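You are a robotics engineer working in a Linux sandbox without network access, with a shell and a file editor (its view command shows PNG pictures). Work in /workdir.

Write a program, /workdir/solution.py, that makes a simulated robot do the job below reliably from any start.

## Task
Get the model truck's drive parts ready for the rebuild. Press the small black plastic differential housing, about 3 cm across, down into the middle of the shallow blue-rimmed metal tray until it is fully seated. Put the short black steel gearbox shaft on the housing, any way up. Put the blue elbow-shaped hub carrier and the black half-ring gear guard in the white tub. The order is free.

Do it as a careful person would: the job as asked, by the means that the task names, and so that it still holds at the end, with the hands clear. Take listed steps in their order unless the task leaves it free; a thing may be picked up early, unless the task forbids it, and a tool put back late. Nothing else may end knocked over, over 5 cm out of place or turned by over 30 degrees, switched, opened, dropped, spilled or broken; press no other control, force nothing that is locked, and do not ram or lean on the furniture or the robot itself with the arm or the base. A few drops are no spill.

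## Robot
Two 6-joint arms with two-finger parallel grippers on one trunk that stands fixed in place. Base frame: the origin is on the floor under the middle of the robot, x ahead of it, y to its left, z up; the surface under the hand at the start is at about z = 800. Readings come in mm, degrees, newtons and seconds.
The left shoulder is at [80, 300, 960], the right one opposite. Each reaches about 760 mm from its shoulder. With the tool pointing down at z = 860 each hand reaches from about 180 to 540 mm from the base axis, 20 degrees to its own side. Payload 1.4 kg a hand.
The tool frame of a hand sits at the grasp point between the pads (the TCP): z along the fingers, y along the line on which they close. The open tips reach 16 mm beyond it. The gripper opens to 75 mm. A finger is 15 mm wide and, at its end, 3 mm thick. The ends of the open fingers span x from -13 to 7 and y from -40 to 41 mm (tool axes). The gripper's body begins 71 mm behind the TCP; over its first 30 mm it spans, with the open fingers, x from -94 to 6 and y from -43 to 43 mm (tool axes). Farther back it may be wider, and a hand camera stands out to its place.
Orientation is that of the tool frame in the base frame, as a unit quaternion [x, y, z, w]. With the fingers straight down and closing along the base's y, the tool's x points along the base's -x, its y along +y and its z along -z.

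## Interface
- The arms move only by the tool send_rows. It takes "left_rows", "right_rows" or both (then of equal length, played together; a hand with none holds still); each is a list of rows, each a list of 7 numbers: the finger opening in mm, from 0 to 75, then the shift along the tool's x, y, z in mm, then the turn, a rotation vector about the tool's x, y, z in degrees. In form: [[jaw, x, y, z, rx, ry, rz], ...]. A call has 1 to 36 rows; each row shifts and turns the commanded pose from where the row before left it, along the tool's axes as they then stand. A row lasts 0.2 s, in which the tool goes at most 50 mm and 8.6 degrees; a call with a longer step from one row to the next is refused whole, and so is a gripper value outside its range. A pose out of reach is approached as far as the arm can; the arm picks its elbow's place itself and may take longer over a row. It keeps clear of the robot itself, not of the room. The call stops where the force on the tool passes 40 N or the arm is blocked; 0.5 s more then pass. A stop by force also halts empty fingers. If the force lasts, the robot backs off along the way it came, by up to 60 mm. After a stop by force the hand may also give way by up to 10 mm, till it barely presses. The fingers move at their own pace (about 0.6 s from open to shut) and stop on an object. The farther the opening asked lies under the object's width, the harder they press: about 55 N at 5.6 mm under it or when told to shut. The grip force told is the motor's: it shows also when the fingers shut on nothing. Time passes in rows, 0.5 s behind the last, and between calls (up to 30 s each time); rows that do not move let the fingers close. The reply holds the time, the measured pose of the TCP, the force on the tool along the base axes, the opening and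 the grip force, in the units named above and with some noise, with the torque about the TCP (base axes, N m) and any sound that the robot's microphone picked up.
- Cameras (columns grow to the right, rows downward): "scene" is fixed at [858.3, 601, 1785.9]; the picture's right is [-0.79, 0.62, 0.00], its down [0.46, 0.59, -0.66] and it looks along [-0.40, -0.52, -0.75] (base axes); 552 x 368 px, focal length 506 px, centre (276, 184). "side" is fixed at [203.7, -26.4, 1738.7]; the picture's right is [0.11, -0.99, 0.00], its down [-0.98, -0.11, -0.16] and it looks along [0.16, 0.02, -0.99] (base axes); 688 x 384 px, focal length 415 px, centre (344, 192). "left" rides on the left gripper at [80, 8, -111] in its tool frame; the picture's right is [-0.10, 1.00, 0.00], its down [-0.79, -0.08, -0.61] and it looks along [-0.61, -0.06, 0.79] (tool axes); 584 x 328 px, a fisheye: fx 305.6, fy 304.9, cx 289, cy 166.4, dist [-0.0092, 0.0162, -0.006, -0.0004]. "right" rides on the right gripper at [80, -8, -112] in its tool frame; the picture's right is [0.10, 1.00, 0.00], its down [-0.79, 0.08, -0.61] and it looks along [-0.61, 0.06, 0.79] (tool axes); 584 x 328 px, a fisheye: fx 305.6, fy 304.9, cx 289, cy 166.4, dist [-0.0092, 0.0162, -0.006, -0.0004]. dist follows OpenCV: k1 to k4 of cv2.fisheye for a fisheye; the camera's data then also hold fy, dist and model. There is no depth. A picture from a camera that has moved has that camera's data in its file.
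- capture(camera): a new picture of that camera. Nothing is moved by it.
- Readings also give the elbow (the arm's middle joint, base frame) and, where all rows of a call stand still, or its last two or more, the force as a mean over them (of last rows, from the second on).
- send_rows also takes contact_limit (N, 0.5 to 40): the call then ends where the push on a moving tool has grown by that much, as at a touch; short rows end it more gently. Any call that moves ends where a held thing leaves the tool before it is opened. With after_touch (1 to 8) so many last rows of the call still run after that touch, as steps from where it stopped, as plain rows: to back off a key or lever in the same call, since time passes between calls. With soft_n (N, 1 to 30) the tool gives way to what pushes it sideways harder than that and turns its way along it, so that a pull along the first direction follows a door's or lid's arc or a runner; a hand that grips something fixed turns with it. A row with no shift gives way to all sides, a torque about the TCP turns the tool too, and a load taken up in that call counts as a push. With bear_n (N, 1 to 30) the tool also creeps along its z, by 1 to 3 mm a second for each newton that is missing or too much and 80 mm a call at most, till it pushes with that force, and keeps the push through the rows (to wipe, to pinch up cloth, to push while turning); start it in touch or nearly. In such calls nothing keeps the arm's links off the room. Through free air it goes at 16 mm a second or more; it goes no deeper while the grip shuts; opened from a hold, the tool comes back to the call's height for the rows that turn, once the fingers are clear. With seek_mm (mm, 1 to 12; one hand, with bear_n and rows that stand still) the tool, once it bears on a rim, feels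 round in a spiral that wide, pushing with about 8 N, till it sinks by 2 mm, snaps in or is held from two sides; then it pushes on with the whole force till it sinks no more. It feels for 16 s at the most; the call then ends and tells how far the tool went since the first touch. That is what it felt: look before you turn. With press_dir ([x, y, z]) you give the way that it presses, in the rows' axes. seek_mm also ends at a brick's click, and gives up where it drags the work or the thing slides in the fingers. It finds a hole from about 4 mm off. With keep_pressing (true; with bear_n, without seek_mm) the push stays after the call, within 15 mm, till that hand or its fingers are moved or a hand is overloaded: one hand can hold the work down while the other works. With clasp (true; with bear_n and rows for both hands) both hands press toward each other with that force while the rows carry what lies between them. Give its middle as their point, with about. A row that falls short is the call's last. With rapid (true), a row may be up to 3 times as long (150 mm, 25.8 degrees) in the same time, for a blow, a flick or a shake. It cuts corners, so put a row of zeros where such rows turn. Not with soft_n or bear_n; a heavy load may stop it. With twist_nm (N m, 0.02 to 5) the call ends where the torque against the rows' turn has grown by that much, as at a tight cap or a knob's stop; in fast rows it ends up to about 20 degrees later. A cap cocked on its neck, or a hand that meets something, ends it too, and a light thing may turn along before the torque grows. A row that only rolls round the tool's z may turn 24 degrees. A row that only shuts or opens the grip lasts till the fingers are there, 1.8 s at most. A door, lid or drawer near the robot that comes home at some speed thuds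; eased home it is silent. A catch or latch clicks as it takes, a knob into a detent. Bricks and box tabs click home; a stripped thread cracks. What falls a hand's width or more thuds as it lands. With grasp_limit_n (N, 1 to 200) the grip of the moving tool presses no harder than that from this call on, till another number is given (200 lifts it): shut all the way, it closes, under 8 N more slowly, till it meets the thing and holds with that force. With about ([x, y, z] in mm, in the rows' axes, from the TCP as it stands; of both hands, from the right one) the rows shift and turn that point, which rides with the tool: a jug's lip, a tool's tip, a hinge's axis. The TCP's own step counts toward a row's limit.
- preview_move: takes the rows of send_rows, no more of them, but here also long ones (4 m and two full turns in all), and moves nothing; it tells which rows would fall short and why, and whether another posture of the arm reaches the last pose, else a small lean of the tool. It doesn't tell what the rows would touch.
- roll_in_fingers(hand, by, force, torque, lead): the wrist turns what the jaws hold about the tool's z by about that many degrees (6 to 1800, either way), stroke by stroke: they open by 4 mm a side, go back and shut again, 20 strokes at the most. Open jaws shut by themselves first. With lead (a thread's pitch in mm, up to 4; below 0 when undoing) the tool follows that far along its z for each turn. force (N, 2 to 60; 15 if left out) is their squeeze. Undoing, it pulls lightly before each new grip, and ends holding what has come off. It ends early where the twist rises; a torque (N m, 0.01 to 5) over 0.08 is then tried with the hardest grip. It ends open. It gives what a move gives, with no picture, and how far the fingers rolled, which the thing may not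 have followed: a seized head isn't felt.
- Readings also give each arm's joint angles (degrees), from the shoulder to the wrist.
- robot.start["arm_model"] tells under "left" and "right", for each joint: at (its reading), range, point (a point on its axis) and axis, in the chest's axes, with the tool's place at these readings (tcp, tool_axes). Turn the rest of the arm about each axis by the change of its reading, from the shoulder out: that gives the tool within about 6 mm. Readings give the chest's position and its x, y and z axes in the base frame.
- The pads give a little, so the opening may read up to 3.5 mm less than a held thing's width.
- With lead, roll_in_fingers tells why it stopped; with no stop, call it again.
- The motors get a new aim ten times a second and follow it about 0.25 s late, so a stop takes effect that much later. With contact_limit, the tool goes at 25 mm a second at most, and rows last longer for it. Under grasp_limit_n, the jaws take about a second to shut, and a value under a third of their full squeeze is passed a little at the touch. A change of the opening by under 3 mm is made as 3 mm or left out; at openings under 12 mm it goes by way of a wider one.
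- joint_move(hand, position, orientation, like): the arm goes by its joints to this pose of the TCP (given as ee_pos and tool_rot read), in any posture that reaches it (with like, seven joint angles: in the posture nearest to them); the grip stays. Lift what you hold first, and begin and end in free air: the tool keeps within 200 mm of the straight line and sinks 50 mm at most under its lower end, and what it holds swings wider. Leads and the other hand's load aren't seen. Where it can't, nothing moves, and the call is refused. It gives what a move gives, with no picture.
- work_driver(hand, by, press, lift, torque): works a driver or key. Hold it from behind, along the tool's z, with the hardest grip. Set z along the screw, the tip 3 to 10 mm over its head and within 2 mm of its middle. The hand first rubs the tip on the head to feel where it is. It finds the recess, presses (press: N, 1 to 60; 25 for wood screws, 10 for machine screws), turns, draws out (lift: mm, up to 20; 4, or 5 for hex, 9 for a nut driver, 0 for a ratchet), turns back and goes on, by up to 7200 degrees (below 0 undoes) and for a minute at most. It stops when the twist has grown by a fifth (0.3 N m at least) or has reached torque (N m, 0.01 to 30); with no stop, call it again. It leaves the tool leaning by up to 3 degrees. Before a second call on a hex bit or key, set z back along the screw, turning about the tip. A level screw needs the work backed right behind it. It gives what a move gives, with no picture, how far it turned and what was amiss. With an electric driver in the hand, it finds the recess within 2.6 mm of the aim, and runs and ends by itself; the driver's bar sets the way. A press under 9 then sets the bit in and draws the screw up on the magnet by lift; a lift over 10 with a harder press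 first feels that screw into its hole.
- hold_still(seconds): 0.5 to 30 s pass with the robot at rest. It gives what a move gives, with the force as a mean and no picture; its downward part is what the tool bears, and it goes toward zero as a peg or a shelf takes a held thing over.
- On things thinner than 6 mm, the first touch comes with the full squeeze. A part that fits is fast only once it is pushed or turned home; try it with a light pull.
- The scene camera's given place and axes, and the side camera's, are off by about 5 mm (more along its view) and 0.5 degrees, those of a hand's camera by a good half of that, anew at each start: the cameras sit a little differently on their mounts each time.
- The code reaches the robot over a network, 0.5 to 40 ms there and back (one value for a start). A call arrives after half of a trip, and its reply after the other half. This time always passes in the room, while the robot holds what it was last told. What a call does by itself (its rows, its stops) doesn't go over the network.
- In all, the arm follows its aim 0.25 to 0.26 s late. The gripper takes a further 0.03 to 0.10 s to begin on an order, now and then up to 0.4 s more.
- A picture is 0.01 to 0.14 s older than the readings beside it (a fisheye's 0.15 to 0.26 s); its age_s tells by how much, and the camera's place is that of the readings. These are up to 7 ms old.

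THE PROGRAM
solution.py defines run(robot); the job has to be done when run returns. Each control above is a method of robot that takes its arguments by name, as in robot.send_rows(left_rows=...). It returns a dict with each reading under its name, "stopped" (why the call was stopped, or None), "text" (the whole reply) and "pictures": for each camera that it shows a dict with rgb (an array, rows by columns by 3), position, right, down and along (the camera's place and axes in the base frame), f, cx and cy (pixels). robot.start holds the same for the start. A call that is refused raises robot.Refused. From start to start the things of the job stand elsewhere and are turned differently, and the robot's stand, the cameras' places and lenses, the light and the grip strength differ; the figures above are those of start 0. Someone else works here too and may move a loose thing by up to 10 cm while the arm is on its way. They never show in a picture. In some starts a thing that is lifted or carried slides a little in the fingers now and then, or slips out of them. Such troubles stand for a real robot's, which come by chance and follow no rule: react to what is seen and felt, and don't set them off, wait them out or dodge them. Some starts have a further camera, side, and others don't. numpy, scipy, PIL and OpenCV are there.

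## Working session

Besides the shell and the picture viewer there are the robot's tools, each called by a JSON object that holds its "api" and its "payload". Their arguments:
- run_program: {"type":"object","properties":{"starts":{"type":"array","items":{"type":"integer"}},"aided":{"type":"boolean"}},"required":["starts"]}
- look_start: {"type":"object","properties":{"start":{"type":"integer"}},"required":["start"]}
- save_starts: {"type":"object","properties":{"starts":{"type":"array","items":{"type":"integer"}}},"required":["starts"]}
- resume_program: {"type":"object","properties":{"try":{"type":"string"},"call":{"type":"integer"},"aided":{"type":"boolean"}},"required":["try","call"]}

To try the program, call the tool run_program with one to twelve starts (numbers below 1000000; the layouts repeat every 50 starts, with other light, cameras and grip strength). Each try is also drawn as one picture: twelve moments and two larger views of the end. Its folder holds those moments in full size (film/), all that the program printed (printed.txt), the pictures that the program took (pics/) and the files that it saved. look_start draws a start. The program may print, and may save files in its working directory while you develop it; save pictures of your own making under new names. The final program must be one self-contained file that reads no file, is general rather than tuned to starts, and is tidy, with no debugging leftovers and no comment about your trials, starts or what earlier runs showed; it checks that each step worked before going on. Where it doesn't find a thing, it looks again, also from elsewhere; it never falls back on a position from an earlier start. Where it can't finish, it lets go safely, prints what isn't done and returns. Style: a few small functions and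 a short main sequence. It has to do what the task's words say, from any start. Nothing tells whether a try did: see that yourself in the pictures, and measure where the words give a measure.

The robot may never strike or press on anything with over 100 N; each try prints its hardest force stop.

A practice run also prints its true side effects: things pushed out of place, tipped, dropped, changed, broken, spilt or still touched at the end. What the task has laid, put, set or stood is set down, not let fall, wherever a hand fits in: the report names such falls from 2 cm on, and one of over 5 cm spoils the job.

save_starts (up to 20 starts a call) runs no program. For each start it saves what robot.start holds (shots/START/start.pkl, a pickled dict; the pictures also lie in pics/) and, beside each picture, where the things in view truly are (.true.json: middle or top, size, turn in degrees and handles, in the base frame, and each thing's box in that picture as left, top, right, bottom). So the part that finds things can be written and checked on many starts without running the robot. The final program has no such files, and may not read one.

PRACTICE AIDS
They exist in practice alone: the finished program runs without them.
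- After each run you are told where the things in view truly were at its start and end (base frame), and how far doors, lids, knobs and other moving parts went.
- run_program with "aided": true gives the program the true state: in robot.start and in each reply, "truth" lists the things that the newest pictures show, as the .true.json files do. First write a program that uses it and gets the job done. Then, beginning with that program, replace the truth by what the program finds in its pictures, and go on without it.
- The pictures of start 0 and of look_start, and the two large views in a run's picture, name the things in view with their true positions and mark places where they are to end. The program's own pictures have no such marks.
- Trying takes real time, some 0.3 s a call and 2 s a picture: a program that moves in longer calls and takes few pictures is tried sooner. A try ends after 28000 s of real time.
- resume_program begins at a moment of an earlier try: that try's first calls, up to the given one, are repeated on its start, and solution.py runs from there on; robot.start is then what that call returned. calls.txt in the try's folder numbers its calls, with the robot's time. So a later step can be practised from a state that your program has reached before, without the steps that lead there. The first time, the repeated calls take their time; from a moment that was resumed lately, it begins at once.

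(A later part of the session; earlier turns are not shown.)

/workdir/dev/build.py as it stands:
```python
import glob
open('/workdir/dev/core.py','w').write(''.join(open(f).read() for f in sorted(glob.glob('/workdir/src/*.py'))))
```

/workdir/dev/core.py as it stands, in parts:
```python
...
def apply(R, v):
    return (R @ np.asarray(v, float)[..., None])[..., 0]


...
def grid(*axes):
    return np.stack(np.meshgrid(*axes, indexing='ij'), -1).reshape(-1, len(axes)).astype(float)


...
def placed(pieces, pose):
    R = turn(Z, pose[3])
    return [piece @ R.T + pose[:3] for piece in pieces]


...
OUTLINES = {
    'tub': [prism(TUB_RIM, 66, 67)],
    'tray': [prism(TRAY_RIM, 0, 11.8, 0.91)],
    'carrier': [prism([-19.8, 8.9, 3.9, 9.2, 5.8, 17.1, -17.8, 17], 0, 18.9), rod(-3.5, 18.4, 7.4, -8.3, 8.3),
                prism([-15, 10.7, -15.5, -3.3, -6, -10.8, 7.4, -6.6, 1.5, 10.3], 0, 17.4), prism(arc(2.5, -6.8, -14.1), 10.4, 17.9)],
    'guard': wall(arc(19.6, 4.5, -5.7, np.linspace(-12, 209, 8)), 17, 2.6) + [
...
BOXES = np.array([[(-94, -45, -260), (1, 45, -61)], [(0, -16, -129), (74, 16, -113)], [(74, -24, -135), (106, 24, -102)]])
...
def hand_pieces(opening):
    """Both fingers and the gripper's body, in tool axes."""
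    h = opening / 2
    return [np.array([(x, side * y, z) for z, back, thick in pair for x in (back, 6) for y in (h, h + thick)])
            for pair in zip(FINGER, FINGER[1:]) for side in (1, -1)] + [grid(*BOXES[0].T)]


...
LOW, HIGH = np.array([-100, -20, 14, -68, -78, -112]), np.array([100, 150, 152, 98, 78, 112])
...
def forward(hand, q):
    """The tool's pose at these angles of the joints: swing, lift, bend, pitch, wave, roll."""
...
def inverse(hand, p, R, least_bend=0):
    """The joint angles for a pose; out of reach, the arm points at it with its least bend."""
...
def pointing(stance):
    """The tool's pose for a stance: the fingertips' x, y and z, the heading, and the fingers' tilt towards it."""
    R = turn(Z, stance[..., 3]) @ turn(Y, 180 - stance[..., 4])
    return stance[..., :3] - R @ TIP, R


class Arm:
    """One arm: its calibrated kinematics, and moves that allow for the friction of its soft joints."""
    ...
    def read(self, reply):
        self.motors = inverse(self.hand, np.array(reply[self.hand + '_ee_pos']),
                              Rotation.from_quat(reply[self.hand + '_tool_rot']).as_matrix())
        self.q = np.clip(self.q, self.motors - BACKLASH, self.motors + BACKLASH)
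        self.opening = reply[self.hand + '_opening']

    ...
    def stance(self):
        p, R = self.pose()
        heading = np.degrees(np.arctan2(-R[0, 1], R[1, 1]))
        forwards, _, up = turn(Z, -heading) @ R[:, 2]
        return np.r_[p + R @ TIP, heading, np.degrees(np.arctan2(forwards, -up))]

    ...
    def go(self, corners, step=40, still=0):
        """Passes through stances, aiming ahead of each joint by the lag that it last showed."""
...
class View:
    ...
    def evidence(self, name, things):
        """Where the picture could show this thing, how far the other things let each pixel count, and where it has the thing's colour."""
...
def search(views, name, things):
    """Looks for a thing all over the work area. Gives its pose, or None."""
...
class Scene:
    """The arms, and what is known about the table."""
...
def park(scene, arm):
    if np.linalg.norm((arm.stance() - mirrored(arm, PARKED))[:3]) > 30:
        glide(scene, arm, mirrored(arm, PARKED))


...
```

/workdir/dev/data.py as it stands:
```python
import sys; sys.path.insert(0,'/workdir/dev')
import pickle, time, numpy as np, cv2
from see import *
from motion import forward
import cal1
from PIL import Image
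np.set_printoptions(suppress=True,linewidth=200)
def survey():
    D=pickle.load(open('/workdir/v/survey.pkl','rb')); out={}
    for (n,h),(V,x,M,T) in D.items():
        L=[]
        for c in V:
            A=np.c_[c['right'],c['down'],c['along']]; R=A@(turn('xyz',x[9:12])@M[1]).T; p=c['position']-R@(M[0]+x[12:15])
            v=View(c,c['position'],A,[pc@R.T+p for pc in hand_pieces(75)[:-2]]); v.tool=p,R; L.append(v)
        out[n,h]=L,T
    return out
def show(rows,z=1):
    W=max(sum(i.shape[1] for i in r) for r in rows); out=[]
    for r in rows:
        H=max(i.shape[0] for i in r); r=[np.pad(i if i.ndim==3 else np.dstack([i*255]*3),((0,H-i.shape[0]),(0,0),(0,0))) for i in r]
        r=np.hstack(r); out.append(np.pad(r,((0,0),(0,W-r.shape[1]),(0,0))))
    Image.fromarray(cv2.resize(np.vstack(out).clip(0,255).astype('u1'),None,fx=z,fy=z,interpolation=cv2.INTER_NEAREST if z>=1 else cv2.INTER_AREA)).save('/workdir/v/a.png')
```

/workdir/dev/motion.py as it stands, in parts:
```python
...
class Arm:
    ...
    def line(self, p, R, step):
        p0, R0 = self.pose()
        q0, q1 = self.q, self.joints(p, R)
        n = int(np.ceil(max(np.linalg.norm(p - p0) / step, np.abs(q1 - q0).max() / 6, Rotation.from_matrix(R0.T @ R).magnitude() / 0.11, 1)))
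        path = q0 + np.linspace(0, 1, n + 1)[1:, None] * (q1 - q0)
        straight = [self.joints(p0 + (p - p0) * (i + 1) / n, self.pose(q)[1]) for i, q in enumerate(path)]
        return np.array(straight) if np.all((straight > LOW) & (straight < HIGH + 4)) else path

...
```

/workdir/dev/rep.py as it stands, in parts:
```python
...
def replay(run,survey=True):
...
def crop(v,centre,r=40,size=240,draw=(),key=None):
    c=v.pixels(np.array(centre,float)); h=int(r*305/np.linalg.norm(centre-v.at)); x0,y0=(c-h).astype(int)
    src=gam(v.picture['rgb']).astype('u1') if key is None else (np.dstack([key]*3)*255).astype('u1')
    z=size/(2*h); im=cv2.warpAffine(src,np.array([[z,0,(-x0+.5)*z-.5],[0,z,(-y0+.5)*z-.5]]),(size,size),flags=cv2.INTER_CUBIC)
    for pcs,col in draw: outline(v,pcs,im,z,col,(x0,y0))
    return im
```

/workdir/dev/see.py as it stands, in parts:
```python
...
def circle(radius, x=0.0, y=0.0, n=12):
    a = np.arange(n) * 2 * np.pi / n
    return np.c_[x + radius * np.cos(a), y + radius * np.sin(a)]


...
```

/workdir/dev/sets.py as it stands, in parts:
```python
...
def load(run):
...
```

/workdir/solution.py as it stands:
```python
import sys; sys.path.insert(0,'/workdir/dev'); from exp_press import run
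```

```bash
cd /workdir; for s in 16 5; do echo == $s; grep -v -e 'refit .* s 0.[12]' -e ' land' runs/028_start$s/trace.txt | cut -c1-220; done
```

```text
== 16
c50 p23 survey tub [-0.8  1. ] tray [-1.9  0.6] carrier [-0.3 -2. ] guard [-1.8  0.9] housing [-2.5  0.3] shaft [-0.8 -0.3]
c50 p23 PLAN guard 2.3 left [-15.1  -5.7  13.  450.    4. ] 27 tub [  6. -18.   6. 240.]
c59 p25  gripped 4.3 [ 1.1 -1. ] [3.1 1.4 0.  1.5] tilt 0
c61 p26  lifted 4.3 [ 2.9  2.  -1.8  2.4] tilt 1
c70 p28  placed 4.3 [ 2.2  1.8 -0.1  1.7] tilt 0
c73 p28  released guard rel [14.1 13.4  4.  -8. ] tilt 0.0
c78 p30   in tub guard 2753.225
c78 p30 PLAN carrier 4.9 right [-7. 13.  8. 90. 24.] 27 tub [ 12.   0.  18. 320.]
c83 p32  refit carrier s 1.35 err [89.9 -0.2  0.  -4.7] tilt 0
the carrier is not where it was
c93 p37 search carrier 0.30 None 
c104 p42 search carrier 0.30 None 
c115 p47 search carrier 0.30 None 
c127 p52 search carrier 0.27 [217.2 -36.1 800.   10. ] err [-0.8 -3.1  0.   2. ] tilt 0
c127 p52 PLAN carrier 8.6 left [ -3.   1.   8. 180.  31.] 0 None [340.  20. 800. 225.]
c134 p54  refit carrier s 0.34 err [-3.3 -2.9  0.   1.8] tilt 0
the left arm stopped: out of reach
c136 p54 PLAN carrier 11.7 left [ -3.   1.   8. 180.  31.] 0 None [340.  20. 800. 225.]
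c141 p56  refit carrier s 0.36 err [-3.1 -2.7  0.   1.9] tilt 0
the left arm stopped: out of reach
c156 p60  gripped 15.2 [-2.2 -1. ] [0.6 0.9 0.  0.4] tilt 1
c158 p61  lifted 15.2 [ 0.6  1.  -0.9  0.3] tilt 1
tilt 0 dist 488.3605225650411
tray [415. 129. 800.  46.] 394.03806922681974
c169 p61  pressed 24 [-0.8, 0.6, 21.2]
H -90 [  -0.7    2.1    2.  -162. ] [  -0.7    2.1    2.  -162. ] lifted [  -0.7    0.7   20.  -162. ] [415. 129. 800.  46.]
c178 p61  pressed 26 [2.8, -1.7, 26.0]
H -60 [  -0.7   -0.7    2.  -132. ] [   0.    0.    2. -131.] lifted [  -0.    -2.8   20.  -131. ] [415. 130. 800.  46.]
c187 p61  pressed 31 [0.2, 0.3, 30.6]
H -30 [   0.     1.4    2.  -102. ] [   0.     1.4    2.  -102. ] lifted [  -0.7    0.7   21.  -102. ] [415. 130. 800.  46.]
c196 p61  pressed 31 [1.7, 0.2, 29.5]
H 0 [ -1.4  -1.4   2.  -72. ] [ -0.7  -0.7   2.  -72. ] lifted [ -1.4  -1.4  24.  -72. ] [415. 129. 800.  46.]
c205 p61  pressed 31 [1.2, 0.5, 29.9]
H 30 [ -1.4   0.    2.  -41. ] [ -1.4   0.    2.  -41. ] lifted [ -1.4   0.   20.  -41. ] [415. 129. 800.  46.]
c214 p61  pressed 29 [0.6, -0.9, 27.1]
H 60 [ -0.7  -0.7   2.  -12. ] [ -0.7  -0.7   2.  -12. ] lifted [ -0.7  -0.7  20.  -12. ] [415. 130. 800.  46.]
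c224 p61  pressed 24 [0.7, 0.5, 23.7]
H 90 [ 0.  0.  2. 19.] [ 0.  0.  2. 19.] lifted [-0.7  0.7 21.  19. ] [415. 129. 800.  46.]
free [  0.7  -0.7   2.  -71. ]
c243 p61  pressed 25 [-1.4, -0.2, 27.3]
top 25 [  1.4  -1.4   2.  -71. ] 0.0
c245 p61  pressed 23 [0.5, -0.5, 24.4]
top 38 [  0.7  -2.1   2.  -71. ] 0.0
c247 p61  pressed 25 [-0.4, 1.0, 25.5]
top 46 [  0.7  -2.1   2.  -71. ] 0.0
after [  0.7  -2.1   2.  -71. ]
pull 14.6 [  0.7  -2.1  30.  -71. ] [415. 129. 800.  46.]
calls 256 pics 62 t 621.2 real 766
== 5
c50 p23 survey tub [-0.5  0.2] tray [-0.1 -0.2] carrier [-0.9 -1.3] guard [-1.5  0.6] housing [-0.2 -0.5] shaft [ 0.1 -1.2]
c50 p23 PLAN guard 6.4 left [-15.1  -5.7  13.  450.    4. ] 27 None [360.  20. 800. 180.]
c59 p25  gripped 2.6 [-1.7 -0.8] [ 1.5 -0.2  0.  -4. ] tilt 0
c61 p26  lifted 2.6 [ 1.2 -0.  -0.9 -4. ] tilt 1
c65 p26  placed 2.6 [-0.4  0.  -2.  -3.2] tilt 0
c67 p26  released guard rel [134.8 198.    0.   82. ] tilt 0.0
c67 p26 PLAN guard 1.8 right [-15.1  -5.7  13.  270.    4. ] 20 tub [-18.  12.   6. 100.]
c76 p28  gripped 2.9 [2.4 0.4] [ 2.1 -0.6  0.  -3.9] tilt 0
c78 p29  lifted 2.9 [ 2.9 -0.5 -0.7 -4. ] tilt 1
c85 p31  placed 3.1 [ 2.6 -0.4  1.8 -4.2] tilt 5
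c88 p31  released guard rel [13.7  7.8  4.  -2. ] tilt 0.0
c93 p33   in tub guard 794.7941
c93 p33 PLAN carrier 4.6 right [ -3.   1.   8. 180.  31.] 34 tub [ 18. -12.  12. 140.]
c102 p35  gripped 30.7 [ 0.3 -1. ] [ 1.6 -0.9  0.  -0.3] tilt 0
c104 p36  lifted 30.7 [ 2.1 -0.6 -0.1 -0.5] tilt 0
c111 p38  placed 30.4 [ 3.9 -0.1  3.2  3.1] tilt 1
c114 p38  released carrier rel [-11.1 -23.1   4.   66. ] tilt 0.0
c119 p40   in tub carrier 1151.3967
c130 p44  gripped 13.5 [ 0.6 -0.5] [-0.1  0.4  0.   0.2] tilt 0
c132 p45  lifted 13.5 [-0.3  1.  -1.1  0.3] tilt 0
tilt 0 dist 490.7962917545323
tray [426. 138. 800. -92.] 400.24992192379
c143 p45  pressed 24 [0.5, 1.5, 23.7]
H -90 [  0.   0.   2. 160.] [  0.   0.   2. 160.] lifted [  0.  -1.  20. 160.] [426. 138. 800. -92.]
c152 p45  pressed 26 [-0.6, -0.3, 27.5]
H -60 [   0.    0.    2. -170.] [   0.    0.    2. -170.] lifted [  -1.   -1.   20. -170.] [426. 138. 800. -92.]
c161 p45  pressed 29 [2.2, -0.6, 28.3]
H -30 [  -0.    1.    2. -140.] [  -0.    1.    2. -140.] lifted [  -0.    1.   23. -140.] [426. 138. 800. -92.]
c170 p45  pressed 29 [-1.2, -0.1, 28.8]
H 0 [   0.    0.    2. -110.] [   0.    0.    2. -110.] lifted [   0.   -1.   21. -110.] [426. 138. 800. -92.]
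c179 p45  pressed 29 [0.6, 0.0, 28.7]
H 30 [  0.   0.   2. -80.] [  0.   0.   2. -80.] lifted [  0.  -1.  20. -80.] [425. 138. 800. -92.]
c188 p45  pressed 26 [-1.3, 0.0, 26.9]
H 60 [  1.   0.   2. -50.] [  1.   0.   2. -50.] lifted [  0.  -1.  18. -50.] [425. 138. 800. -92.]
c197 p45  pressed 24 [-0.9, 1.0, 24.2]
H 90 [  1.   0.   3. -20.] [  1.  -1.   2. -20.] lifted [  2.    1.1  23.  -20. ] [425. 138. 800. -92.]
free [  -1.   -1.    2. -111.]
  ! 216 stopped in row 14 (left hand): the force on the tool passed its limit at 40 N (the readings are from after the stop); the commanded pose is now the measured one stops so far: 1, the hardest at 40 N stopped in row
the left arm stopped: stopped in row 14 (left hand): the force on the tool passed its limit at 40 N (the readings are from after the stop); the commanded pose is now the measured one
after [   3.1   -3.9   -6.  -121. ]
pull 13.8 [  -3.     0.9   30.  -118. ] [424. 135. 800. -92.]
calls 222 pics 46 t 530.0 real 633
```

```bash
cd /workdir; cat > /tmp/a.py <<'E'
import sys; sys.path.insert(0,'/workdir/dev')
from rep import *
L=pickle.load(open('runs/028_start5/log.pkl','rb'))
i=0
for n,k,rep in L[1:]:
    if n=='note': continue
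    i+=1
    if i>=213:
        print(i,rep.get('left_ee_pos'),rep.get('left_force'),rep.get('left_opening'),[ {a:b for a,b in t.items() if a not in('name','box')} for t in rep['truth'] if t['name']=='differential housing'],[ (t.get('top'),t.get('centre'),t.get('tilt')) for t in rep['truth'] if t['name']=='blue parts tray'], list(rep['pictures']))
E
python /tmp/a.py | cut -c1-330
```

```text
213 [426.7, 140.3, 832.3] [-2.0, 0.8, 4.4] 0.0 [{'centre': [423.0, 137.0, 809.0], 'size': [27.0, 29.0, 13.0], 'yaw': -158.0, 'tilt': 0, 'foot_top_z': [802.0, 815.0]}] [([424.0, 136.0, 802.0], None, None), (None, [427.0, 138.0, 806.0], 0)] []
214 [426.4, 140.1, 832.0] [-0.9, 0.3, 6.5] 0.0 [{'centre': [423.0, 137.0, 808.0], 'size': [27.0, 29.0, 13.0], 'yaw': -158.0, 'tilt': 0, 'foot_top_z': [802.0, 815.0]}] [([424.0, 136.0, 802.0], None, None), (None, [427.0, 138.0, 806.0], 0)] []
215 [426.2, 139.0, 832.0] [-1.1, 2.4, 7.3] 0.0 [{'centre': [423.0, 137.0, 808.0], 'size': [27.0, 29.0, 13.0], 'yaw': -158.0, 'tilt': 0, 'foot_top_z': [802.0, 815.0]}] [([424.0, 136.0, 802.0], None, None), (None, [427.0, 138.0, 806.0], 0)] []
216 [427.0, 148.9, 820.6] [-0.9, 0.6, 0.5] 0.0 [{'centre': [420.0, 132.0, 810.0], 'size': [27.0, 29.0, 13.0], 'yaw': -168.0, 'tilt': 32, 'foot_top_z': [794.0, 825.0]}] [([424.0, 135.0, 802.0], None, None), (None, [427.0, 137.0, 806.0], 0)] []
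217 [426.0, 149.8, 866.2] [-0.7, 0.1, -2.3] 0.0 [{'centre': [420.0, 132.0, 810.0], 'size': [27.0, 29.0, 13.0], 'yaw': -168.0, 'tilt': 32, 'foot_top_z': [794.0, 825.0]}] [([424.0, 135.0, 802.0], None, None), (None, [427.0, 137.0, 806.0], 0)] []
218 [426.0, 133.6, 856.3] [-5.1, 1.5, 0.9] 29.9 [{'centre': [420.0, 132.0, 810.0], 'size': [27.0, 29.0, 13.0], 'yaw': -168.0, 'tilt': 32, 'foot_top_z': [794.0, 825.0]}] [([424.0, 135.0, 802.0], None, None), (None, [427.0, 137.0, 806.0], 0)] []
219 [427.6, 135.1, 835.1] [0.3, -0.9, 1.2] 29.9 [{'centre': [420.0, 132.0, 810.0], 'size': [27.0, 29.0, 13.0], 'yaw': -168.0, 'tilt': 32, 'foot_top_z': [794.0, 825.0]}] [([424.0, 135.0, 802.0], None, None), (None, [427.0, 137.0, 806.0], 0)] []
220 [426.5, 136.8, 820.5] [-8.8, 3.2, 2.0] 29.9 [{'centre': [421.0, 131.0, 808.0], 'size': [27.0, 29.0, 13.0], 'yaw': -164.0, 'tilt': 0, 'foot_top_z': [802.0, 815.0]}] [([424.0, 135.0, 802.0], None, None), (None, [427.0, 137.0, 806.0], 0)] []
221 [426.7, 136.9, 818.4] [0.8, 0.1, 2.3] 13.8 [{'centre': [425.0, 138.0, 809.0], 'size': [27.0, 29.0, 13.0], 'yaw': -165.0, 'tilt': 1, 'foot_top_z': [802.0, 815.0]}] [([424.0, 135.0, 802.0], None, None), (None, [427.0, 137.0, 806.0], 0)] []
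222 [427.3, 138.2, 847.0] [-0.3, 0.0, -2.7] 13.8 [{'centre': [425.0, 138.0, 836.0], 'size': [27.0, 29.0, 13.0], 'yaw': -165.0, 'tilt': 1, 'foot_top_z': [830.0, 843.0]}] [([424.0, 135.0, 802.0], None, None), (None, [427.0, 137.0, 806.0], 0)] []
```

```bash
cd /workdir
cat > dev/exp_keep.py <<'E'
import sys; sys.path.insert(0,'/workdir/dev')
import wrap as W, pickle
from core import *
def main(robot):
    sc=Scene(robot); a=sc.arms[0]; park(sc,sc.arms[1]); rng=np.random.default_rng(0); out=[]
    a.go([[380,100,900,-30,0]],still=2)
    while len(out)<400:
        s=np.array([rng.uniform(130,330),rng.uniform(-200,330),rng.choice([805,840,880,920]),rng.uniform(-180,180),rng.choice([0,0,10,20,30,40])],float)
        q=inverse('left',*pointing(s))
        if np.minimum(q-LOW,HIGH-q).min()<2: continue
        p,R=forward('left',np.array([a.aim,*np.linspace(a.aim,q,9)[1:]])); back=R[:-1].transpose(0,2,1)
        rows=np.c_[np.full(len(back),30.),apply(back,np.diff(p,axis=0)),Rotation.from_matrix(back@R[1:]).as_rotvec(degrees=True)].tolist()
        r=robot.r.preview_move(left_rows=rows); out.append((s,r['text']))
        if len(out)<6: print(s,r['text'],list(r))
    pickle.dump(out,open('/workdir/v/keep.pkl','wb'))
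def run(robot): W.run(robot,main)
E
echo "import sys; sys.path.insert(0,'/workdir/dev'); from exp_keep import run" > solution.py; python -c "import solution"; cat > /tmp/a.py <<'E'
import sys; sys.path.insert(0,'/workdir/dev')
from rep import *
L=pickle.load(open('runs/028_start16/log.pkl','rb')); r=R(); r.start=L[0][2]; a=Arm(r,'left')
i=0
for n,k,rep in L[1:]:
    if n=='note': continue
    i+=1
    if n=='send_rows' and 'left_rows' in k:
        a.read(rep)
        if 130<=i<=136: print(i,len(k['left_rows']),a.stance(),a.motors,[l for l in rep['text'].split('\n') if 'reach' in l])
E
python /tmp/a.py
```

```text
130 11 [ 203.5  -50.8  893.7 -172.2    2.1] [-73.7  70.1  83.8  72.6  -2.6  98.6] []
131 3 [ 199.5  -50.8  877.8 -172.2    2.5] [-74.2  69.2  86.4  69.4  -2.9  98.2] []
133 13 [ 199.1  -49.8  841.9 -172.1    2.5] [-74.2  66.7  91.5  61.6  -2.9  98. ] []
135 3 [ 199.   -49.7  841.9 -172.1    2.5] [-74.2  66.7  91.5  61.6  -2.9  98. ] ["left hand out of reach, approached as far as the arm can: row 1 (row 1: the arm would meet the robot's body; short by 8.0 mm and 0.0 degrees)"]
136 8 [ 198.6  -47.5  885.1 -172.     2.4] [-74.2  69.9  85.5  71.4  -2.7  97.9] []
```

{"api": "run_program", "payload": {"starts": [16], "aided": true}}

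```text
start 16: the program ran to its end; ended at 8 s after 402 calls; force stops 0; side effects: none; picture: runs/029_start16/film.png
truly, at the start (base frame, mm): differential housing middle [308.0, 239.0, 806.0], turned 14.0 degrees; blue parts tray top [496.0, 80.0, 802.0], turned 59.0 degrees; gearbox shaft middle [426.0, 18.0, 805.0], turned -167.0 degrees; blue hub carrier middle [309.0, -32.0, 808.0], turned 5.0 degrees; screw tub middle [526.0, -45.0, 834.0], turned -99.0 degrees; gear guard middle [466.0, 179.0, 810.0], turned -147.0 degrees; swollen battery pack middle [525.0, -250.0, 815.0], turned -85.0 degrees; wire offcut middle [530.0, 315.0, 804.0], turned -90.0 degrees; wire offcut middle [570.0, 296.0, 804.0], turned -90.0 degrees; front right wheel hub middle [517.0, 459.0, 854.0], turned to 0.0 degrees (shut 0.0, open 360.0); outer pack socket middle [576.0, 358.0, 806.0], turned -16.0 degrees; black battery lead middle [593.0, 436.0, 852.0]; red battery lead middle [599.0, 434.0, 853.0]; blue parts tray middle [492.0, 80.0, 806.0], turned 79.0 degrees; open tin of tip tinner middle [645.0, -265.0, 805.0], turned -90.0 degrees; wide wedge shim middle [631.0, 393.0, 804.0], turned -90.0 degrees
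truly, at the end (base frame, mm): differential housing middle [308.0, 239.0, 806.0], turned 14.0 degrees; blue parts tray top [496.0, 80.0, 802.0], turned 59.0 degrees; gearbox shaft middle [426.0, 18.0, 805.0], turned -167.0 degrees; blue hub carrier middle [309.0, -32.0, 808.0], turned 5.0 degrees; screw tub middle [526.0, -45.0, 834.0], turned -99.0 degrees; gear guard middle [466.0, 179.0, 810.0], turned -147.0 degrees; blue parts tray middle [492.0, 80.0, 806.0], turned 79.0 degrees; wire offcut middle [530.0, 315.0, 804.0], turned -90.0 degrees; nut driver middle [650.0, 80.0, 815.0], turned 86.0 degrees; wire offcut middle [570.0, 296.0, 804.0], turned -90.0 degrees; swollen battery pack middle [525.0, -250.0, 815.0], turned -85.0 degrees; outer pack socket middle [576.0, 358.0, 806.0], turned -16.0 degrees; battery pack middle [715.0, 130.0, 812.0], turned -89.0 degrees; hex key middle [635.0, -110.0, 802.0], turned -80.0 degrees; front right wheel hub middle [517.0, 459.0, 854.0], turned to 0.0 degrees (shut 0.0, open 360.0); steering wheel middle [691.0, -125.0, 952.0], turned to -0.0 degrees (shut -35.0, open 35.0)
truly, parts that move: front right wheel hub turns from 0 (shut) to 360 (open) degrees: 0 at the start, 0 to 0 on the way, 0 at the end; steering wheel turns from -35 (shut) to 35 (open) degrees: -0 at the start, -0 to -0 on the way, -0 at the end
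```

```bash
cd /workdir; head -c 1800 runs/029_start16/trace.txt; cat > /tmp/a.py <<'E'
import sys,re; sys.path.insert(0,'/workdir/dev')
from rep import *
O=pickle.load(open('v/keep.pkl','rb'))
print(Counter(re.sub(r'[-\d.]+','#',t)[:110] for s,t in O).most_common(8))
E
python /tmp/a.py
```

```text
[ 257.4  -57.   840.  -174.1    0. ] every row is in reach ['stopped', 'text', 'every row is in reach', 'truth', 'pictures']
[292.7 283.8 880.   82.6  20. ] every row is in reach ['stopped', 'text', 'every row is in reach', 'truth', 'pictures']
[302.6  87.  805.  -27.8   0. ] every row is in reach ['stopped', 'text', 'every row is in reach', 'truth', 'pictures']
[267.1 144.7 920.  -40.   30. ] every row is in reach ['stopped', 'text', 'every row is in reach', 'truth', 'pictures']
[157.  182.4 920.  -68.3  20. ] every row is in reach ['stopped', 'text', 'every row is in reach', 'truth', 'pictures']
calls 2 pics 0 t 5.1 real 41
[('every row is in reach', 305), ("left hand would fall short: row # (row #: the arm would meet the robot's body; short by # mm and # degrees; no", 46), ("left hand would fall short: row #, # (row #: the arm would meet the robot's body; short by # mm and # degrees;", 45), ("left hand would fall short: row #, #, # (row #: the arm would meet the robot's body; short by # mm and # degre", 4)]
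```

```bash
cd /workdir; cat > /tmp/a.py <<'E'
import sys,re; sys.path.insert(0,'/workdir/dev')
from rep import *
O=pickle.load(open('v/keep.pkl','rb'))
S=np.array([s for s,t in O]); bad=np.array(['8 (' in t or '8,' in t.split('(')[0] or re.search(r'short: row [\d, ]*8',t) is not None for s,t in O])
print([t for s,t in O if 'short' in t][:2], bad.sum(), sum('short' in t for s,t in O))
p,R=pointing(S)
pts={'cam':(90,8,-118),'back':(-94,0,-62),'b1':(-94,43,-62),'b2':(-94,-43,-62),'tip':(0,0,16),'w':(-44,0,-166)}
P={k:p+R@np.array(v) for k,v in pts.items()}
H=np.vstack(hand_pieces(30)+[grid(*b.T) for b in BOXES[1:]]); 
W=p[:,None]+H@R.transpose(0,2,1); i=W[...,0].argmin(1); m=W[np.arange(len(W)),i]
o=np.argsort(m[:,0])
import matplotlib
E
cat >> /tmp/a.py <<'E'
E
sed -i '/import matplotlib/d' /tmp/a.py; cat >> /tmp/a.py <<'E'
im=np.full((700,1200,3),255,np.uint8)
for k,(pts2) in enumerate([P['cam'],P['back'],m]):
    for q,b in zip(pts2,bad): cv2.circle(im,(int(k*400+(q[0]-0)*1.1),int(690-(q[2]-780)*2)),3,(255,0,0) if b else (0,160,0),-1)
    for x in range(0,351,50): cv2.line(im,(int(k*400+x*1.1),0),(int(k*400+x*1.1),700),(200,200,200)); cv2.putText(im,str(x),(int(k*400+x*1.1),12),0,.4,(0,0,0))
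for z in range(800,1120,50): cv2.line(im,(0,690-(z-780)*2),(1200,690-(z-780)*2),(200,200,200)); cv2.putText(im,str(z),(0,690-(z-780)*2),0,.4,(0,0,0))
cv2.imwrite('v/a.png',im[...,::-1])
E
python /tmp/a.py
```

```text
["left hand would fall short: row 7, 8 (row 7: the arm would meet the robot's body; short by 12.0 mm and 3.0 degrees; no clear posture reaches the last pose from here)", "left hand would fall short: row 7, 8 (row 7: the arm would meet the robot's body; short by 6.0 mm and 2.0 degrees; no clear posture reaches the last pose from here)"] 95 95
```

View /workdir/v/a.png

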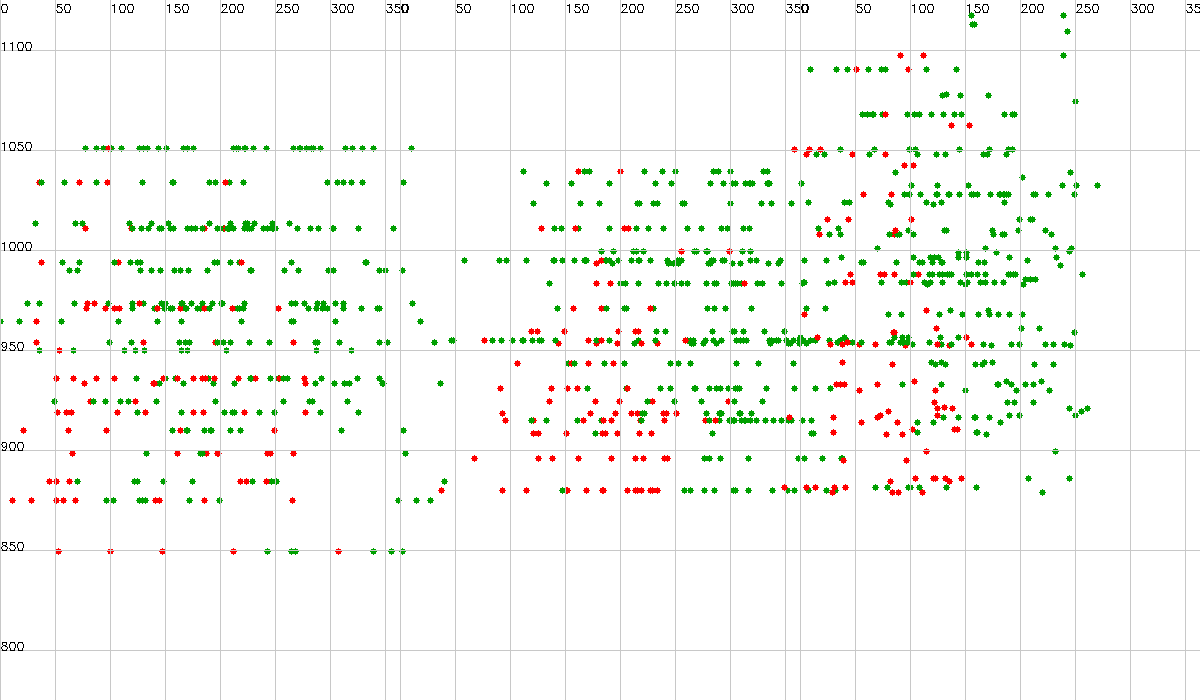

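```bash
cd /workdir; cat > /tmp/a.py <<'E'
import sys,re; sys.path.insert(0,'/workdir/dev')
from rep import *
O=pickle.load(open('v/keep.pkl','rb'))
S=np.array([s for s,t in O]+[[199,-49.7,834,-172,2.5]]); bad=np.array(['short' in t for s,t in O]+[True])
p,R=pointing(S)
for name,H in {'body':grid([-94,1],[-45,45],[-61,-110,-160]),'body+tip':np.r_[grid([-94,1],[-45,45],[-61,-110,-160]),[[0,0,16]]],'rails':np.r_[grid([-94,1],[-70,70],[-55]),grid([-80,-10],[-35,35],[-110,-160]),[[0,0,16]]],'axis':grid([-44],[0],[-20,-60,-100,-160,-230])}.items():
    W=p[:,None]+H@R.transpose(0,2,1); best=[]
    for xb in range(60,260,5):
        for zb in range(850,1060,10):
            d=np.maximum(W[...,0]-xb,W[...,2]-zb).min(1)
            best.append((((d<0)!=bad).sum()+3*((d>=0)&bad).sum(),xb,zb,((d>=0)&bad).sum(),((d<0)&~bad).sum()))
    print(name,sorted(best)[:4])
    b=sorted(best)[0]; d=np.maximum(W[...,0]-b[1],W[...,2]-b[2]).min(1)
    if name=='axis': print(np.c_[S,d][(d>=0)&bad]); print(np.c_[S,d][(d<-10)&~bad])
E
python /tmp/a.py
```

```text
body [(np.int64(90), 165, 960, np.int64(12), np.int64(42)), (np.int64(90), 165, 980, np.int64(9), np.int64(54)), (np.int64(92), 165, 970, np.int64(12), np.int64(44)), (np.int64(92), 170, 960, np.int64(12), np.int64(44))]
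body+tip [(np.int64(73), 180, 940, np.int64(5), np.int64(53)), (np.int64(74), 180, 920, np.int64(7), np.int64(46)), (np.int64(75), 190, 920, np.int64(3), np.int64(63)), (np.int64(76), 185, 920, np.int64(6), np.int64(52))]
rails [(np.int64(73), 155, 920, np.int64(11), np.int64(29)), (np.int64(74), 155, 930, np.int64(11), np.int64(30)), (np.int64(77), 160, 920, np.int64(10), np.int64(37)), (np.int64(78), 160, 930, np.int64(10), np.int64(38))]
axis [(np.int64(94), 220, 930, np.int64(15), np.int64(34)), (np.int64(94), 225, 930, np.int64(14), np.int64(38)), (np.int64(94), 230, 930, np.int64(13), np.int64(42)), (np.int64(96), 220, 940, np.int64(14), np.int64(40))]
[[ 230.7  199.3  880.    -8.6   40.    25. ]
 [ 276.2  100.   805.   -28.9   40.    23.8]
 [ 146.7  148.7  880.   -46.    30.     1.8]
 [ 207.5  231.5  805.    74.2    0.     0.2]
 [ 132.6  238.7  920.   -23.1   10.    30.6]
 [ 181.9  261.1  840.    -5.9    0.     8.1]
 [ 249.7  272.4  880.   -11.7   20.    48.1]
 [ 136.7  -15.5  920.   -10.7   40.    45.2]
 [ 142.8  198.8  920.    65.1    0.    23. ]
 [ 149.8  251.3  920.    48.7   10.    30.6]
 [ 176.   176.4  920.   -16.6   40.    45.2]
 [ 136.6  298.   920.    73.5   10.    30.6]
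 [ 158.4  250.4  920.  -111.    10.    30.6]
 [ 273.8  323.3  880.    -1.8   40.    42.5]
 [ 191.7  326.   840.     9.9    0.    17.5]]
[[ 202.5   21.2  840.  -139.5   20.   -42.2]
 [ 244.1 -150.3  840.  -153.5   10.   -11.7]
 [ 188.2  218.8  880.  -153.5    0.   -17. ]
 [ 139.9  -58.8  880.  -165.     0.   -17. ]
 [ 226.2  -95.9  840.  -164.7    0.   -38.7]
 [ 223.5   -5.1  880.  -148.3    0.   -17. ]
 [ 140.4  -82.   880.  -125.8    0.   -17. ]
 [ 241.8 -170.6  805.  -170.    20.   -10.1]
 [ 139.6  147.9  880.  -161.1    0.   -17. ]
 [ 211.2  101.4  840.  -143.2   20.   -34.8]
 [ 239.1  -46.5  805.  -161.8    0.   -25.1]
 [ 173.8  184.   880.  -123.4    0.   -17. ]
 [ 199.3  -60.9  880.  -155.7    0.   -17. ]
 [ 151.8   98.9  880.   -73.6    0.   -17. ]
 [ 203.8  163.9  880.  -162.     0.   -17. ]
 [ 212.1   83.9  840.  -162.8    0.   -52.4]
 [ 149.4  -35.1  880.  -126.     0.   -17. ]
 [ 189.2 -136.1  880.  -128.7    0.   -17. ]
 [ 187.    65.3  880.  -128.6    0.   -17. ]]
```

```bash
cd /workdir; cat > /tmp/a.py <<'E'
import sys,re; sys.path.insert(0,'/workdir/dev')
from rep import *
from scipy.optimize import differential_evolution
O=pickle.load(open('v/keep.pkl','rb'))
S=np.array([s for s,t in O]+[[199,-49.7,834,-172,2.5]]); bad=np.array(['short' in t for s,t in O]+[True])
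k=S[:,1]<150; S,bad=S[k],bad[k]; print(len(S),bad.sum())
p,R=pointing(S)
def seg(a,b): return np.linspace(a,b,6)
G=[np.r_[seg((0,0,16),(-70,0,-55)),seg((0,0,16),(0,0,-55))],grid([-94,1],[-60,0,60],[-55]),grid([-90,0],[-40,40],[-80,-110,-140]),seg((-44,0,-150),(-44,0,-230)),seg((0,8,-118),(90,8,-118))]
W=[p[:,None]+H@R.transpose(0,2,1) for H in G]
def D(v):
    xb,z0,z1=v[:3]; out=[]
    for w,r in zip(W,v[3:]):
        e=np.stack([w[...,0]-xb,np.maximum(w[...,2]-z1,z0-w[...,2])],-1); out.append((np.linalg.norm(np.maximum(e,0),axis=-1)+np.minimum(e.max(-1),0)).min(1)-r)
    return np.array(out)
def f(v): d=D(v).min(0); return (1/(1+np.exp(np.clip(np.where(bad,-d,d)/3,-30,30)))).sum()
r=differential_evolution(f,[(80,200),(780,900),(840,1000),(0,40),(-30,40),(-30,40),(0,80),(-100,40)],seed=1,maxiter=150,popsize=12); print(r.x,r.fun)
d=D(r.x); m=d.min(0); w=(m<0)!=bad; print(np.c_[S,bad,m,d.argmin(0)][w]); print(Counter(d.argmin(0)[bad]))
E
python /tmp/a.py; grep -h -i "reach" runs/022_start*/trace.txt | head -3
```

```text
265 56
[196.2 789.7 840.    9.  -10.8   0.2  40.6  19.4] 8.686134008706393
[[ 202.5   21.2  840.  -139.5   20.     0.    -5.3    0. ]
 [ 146.7  148.7  880.   -46.    30.     1.    29.6    0. ]
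 [ 136.7  -15.5  920.   -10.7   40.     1.    70.3    0. ]
 [ 239.1  -46.5  805.  -161.8    0.     0.    -4.4    0. ]
 [ 151.1  132.7  880.   -52.    20.     1.    29.     0. ]
 [ 216.    86.2  805.   -78.7   20.     1.     8.9    0. ]]
Counter({np.int64(0): 55, np.int64(4): 1})
the right arm stopped: out of reach
the right arm stopped: out of reach
the right arm stopped: out of reach
```

```bash
cd /workdir; cat > dev/shafts.py <<'E'
import sys; sys.path.insert(0,'/workdir/dev')
from rep import *
rows=[]
for run in sys.argv[1:]:
    arms,V,notes=replay(run)
    for i,k in notes:
        if k['kind']=='shaft':
            ims=[]
            for v in V[i-1:i+1]:
                T=v.T; c=T['tray'][:3]+[0,0,10]; th={n:p for n,p in k['things'].items() if n!='shaft'}
                ims+=[crop(v,c,45,300),crop(v,c,45,300,key=v.evidence('housing',th)[...,0],draw=[(placed(OUTLINES['housing'],T['housing'][:4]),(255,0,0)),(placed(OUTLINES['shaft'],T['shaft'][:4]),(0,255,0))])]
            rows.append(np.hstack(ims))
cv2.imwrite('/workdir/v/a.png',np.vstack(rows)[...,::-1])
E
python dev/shafts.py 027_start0 027_start1
```

```text
(no output)
```

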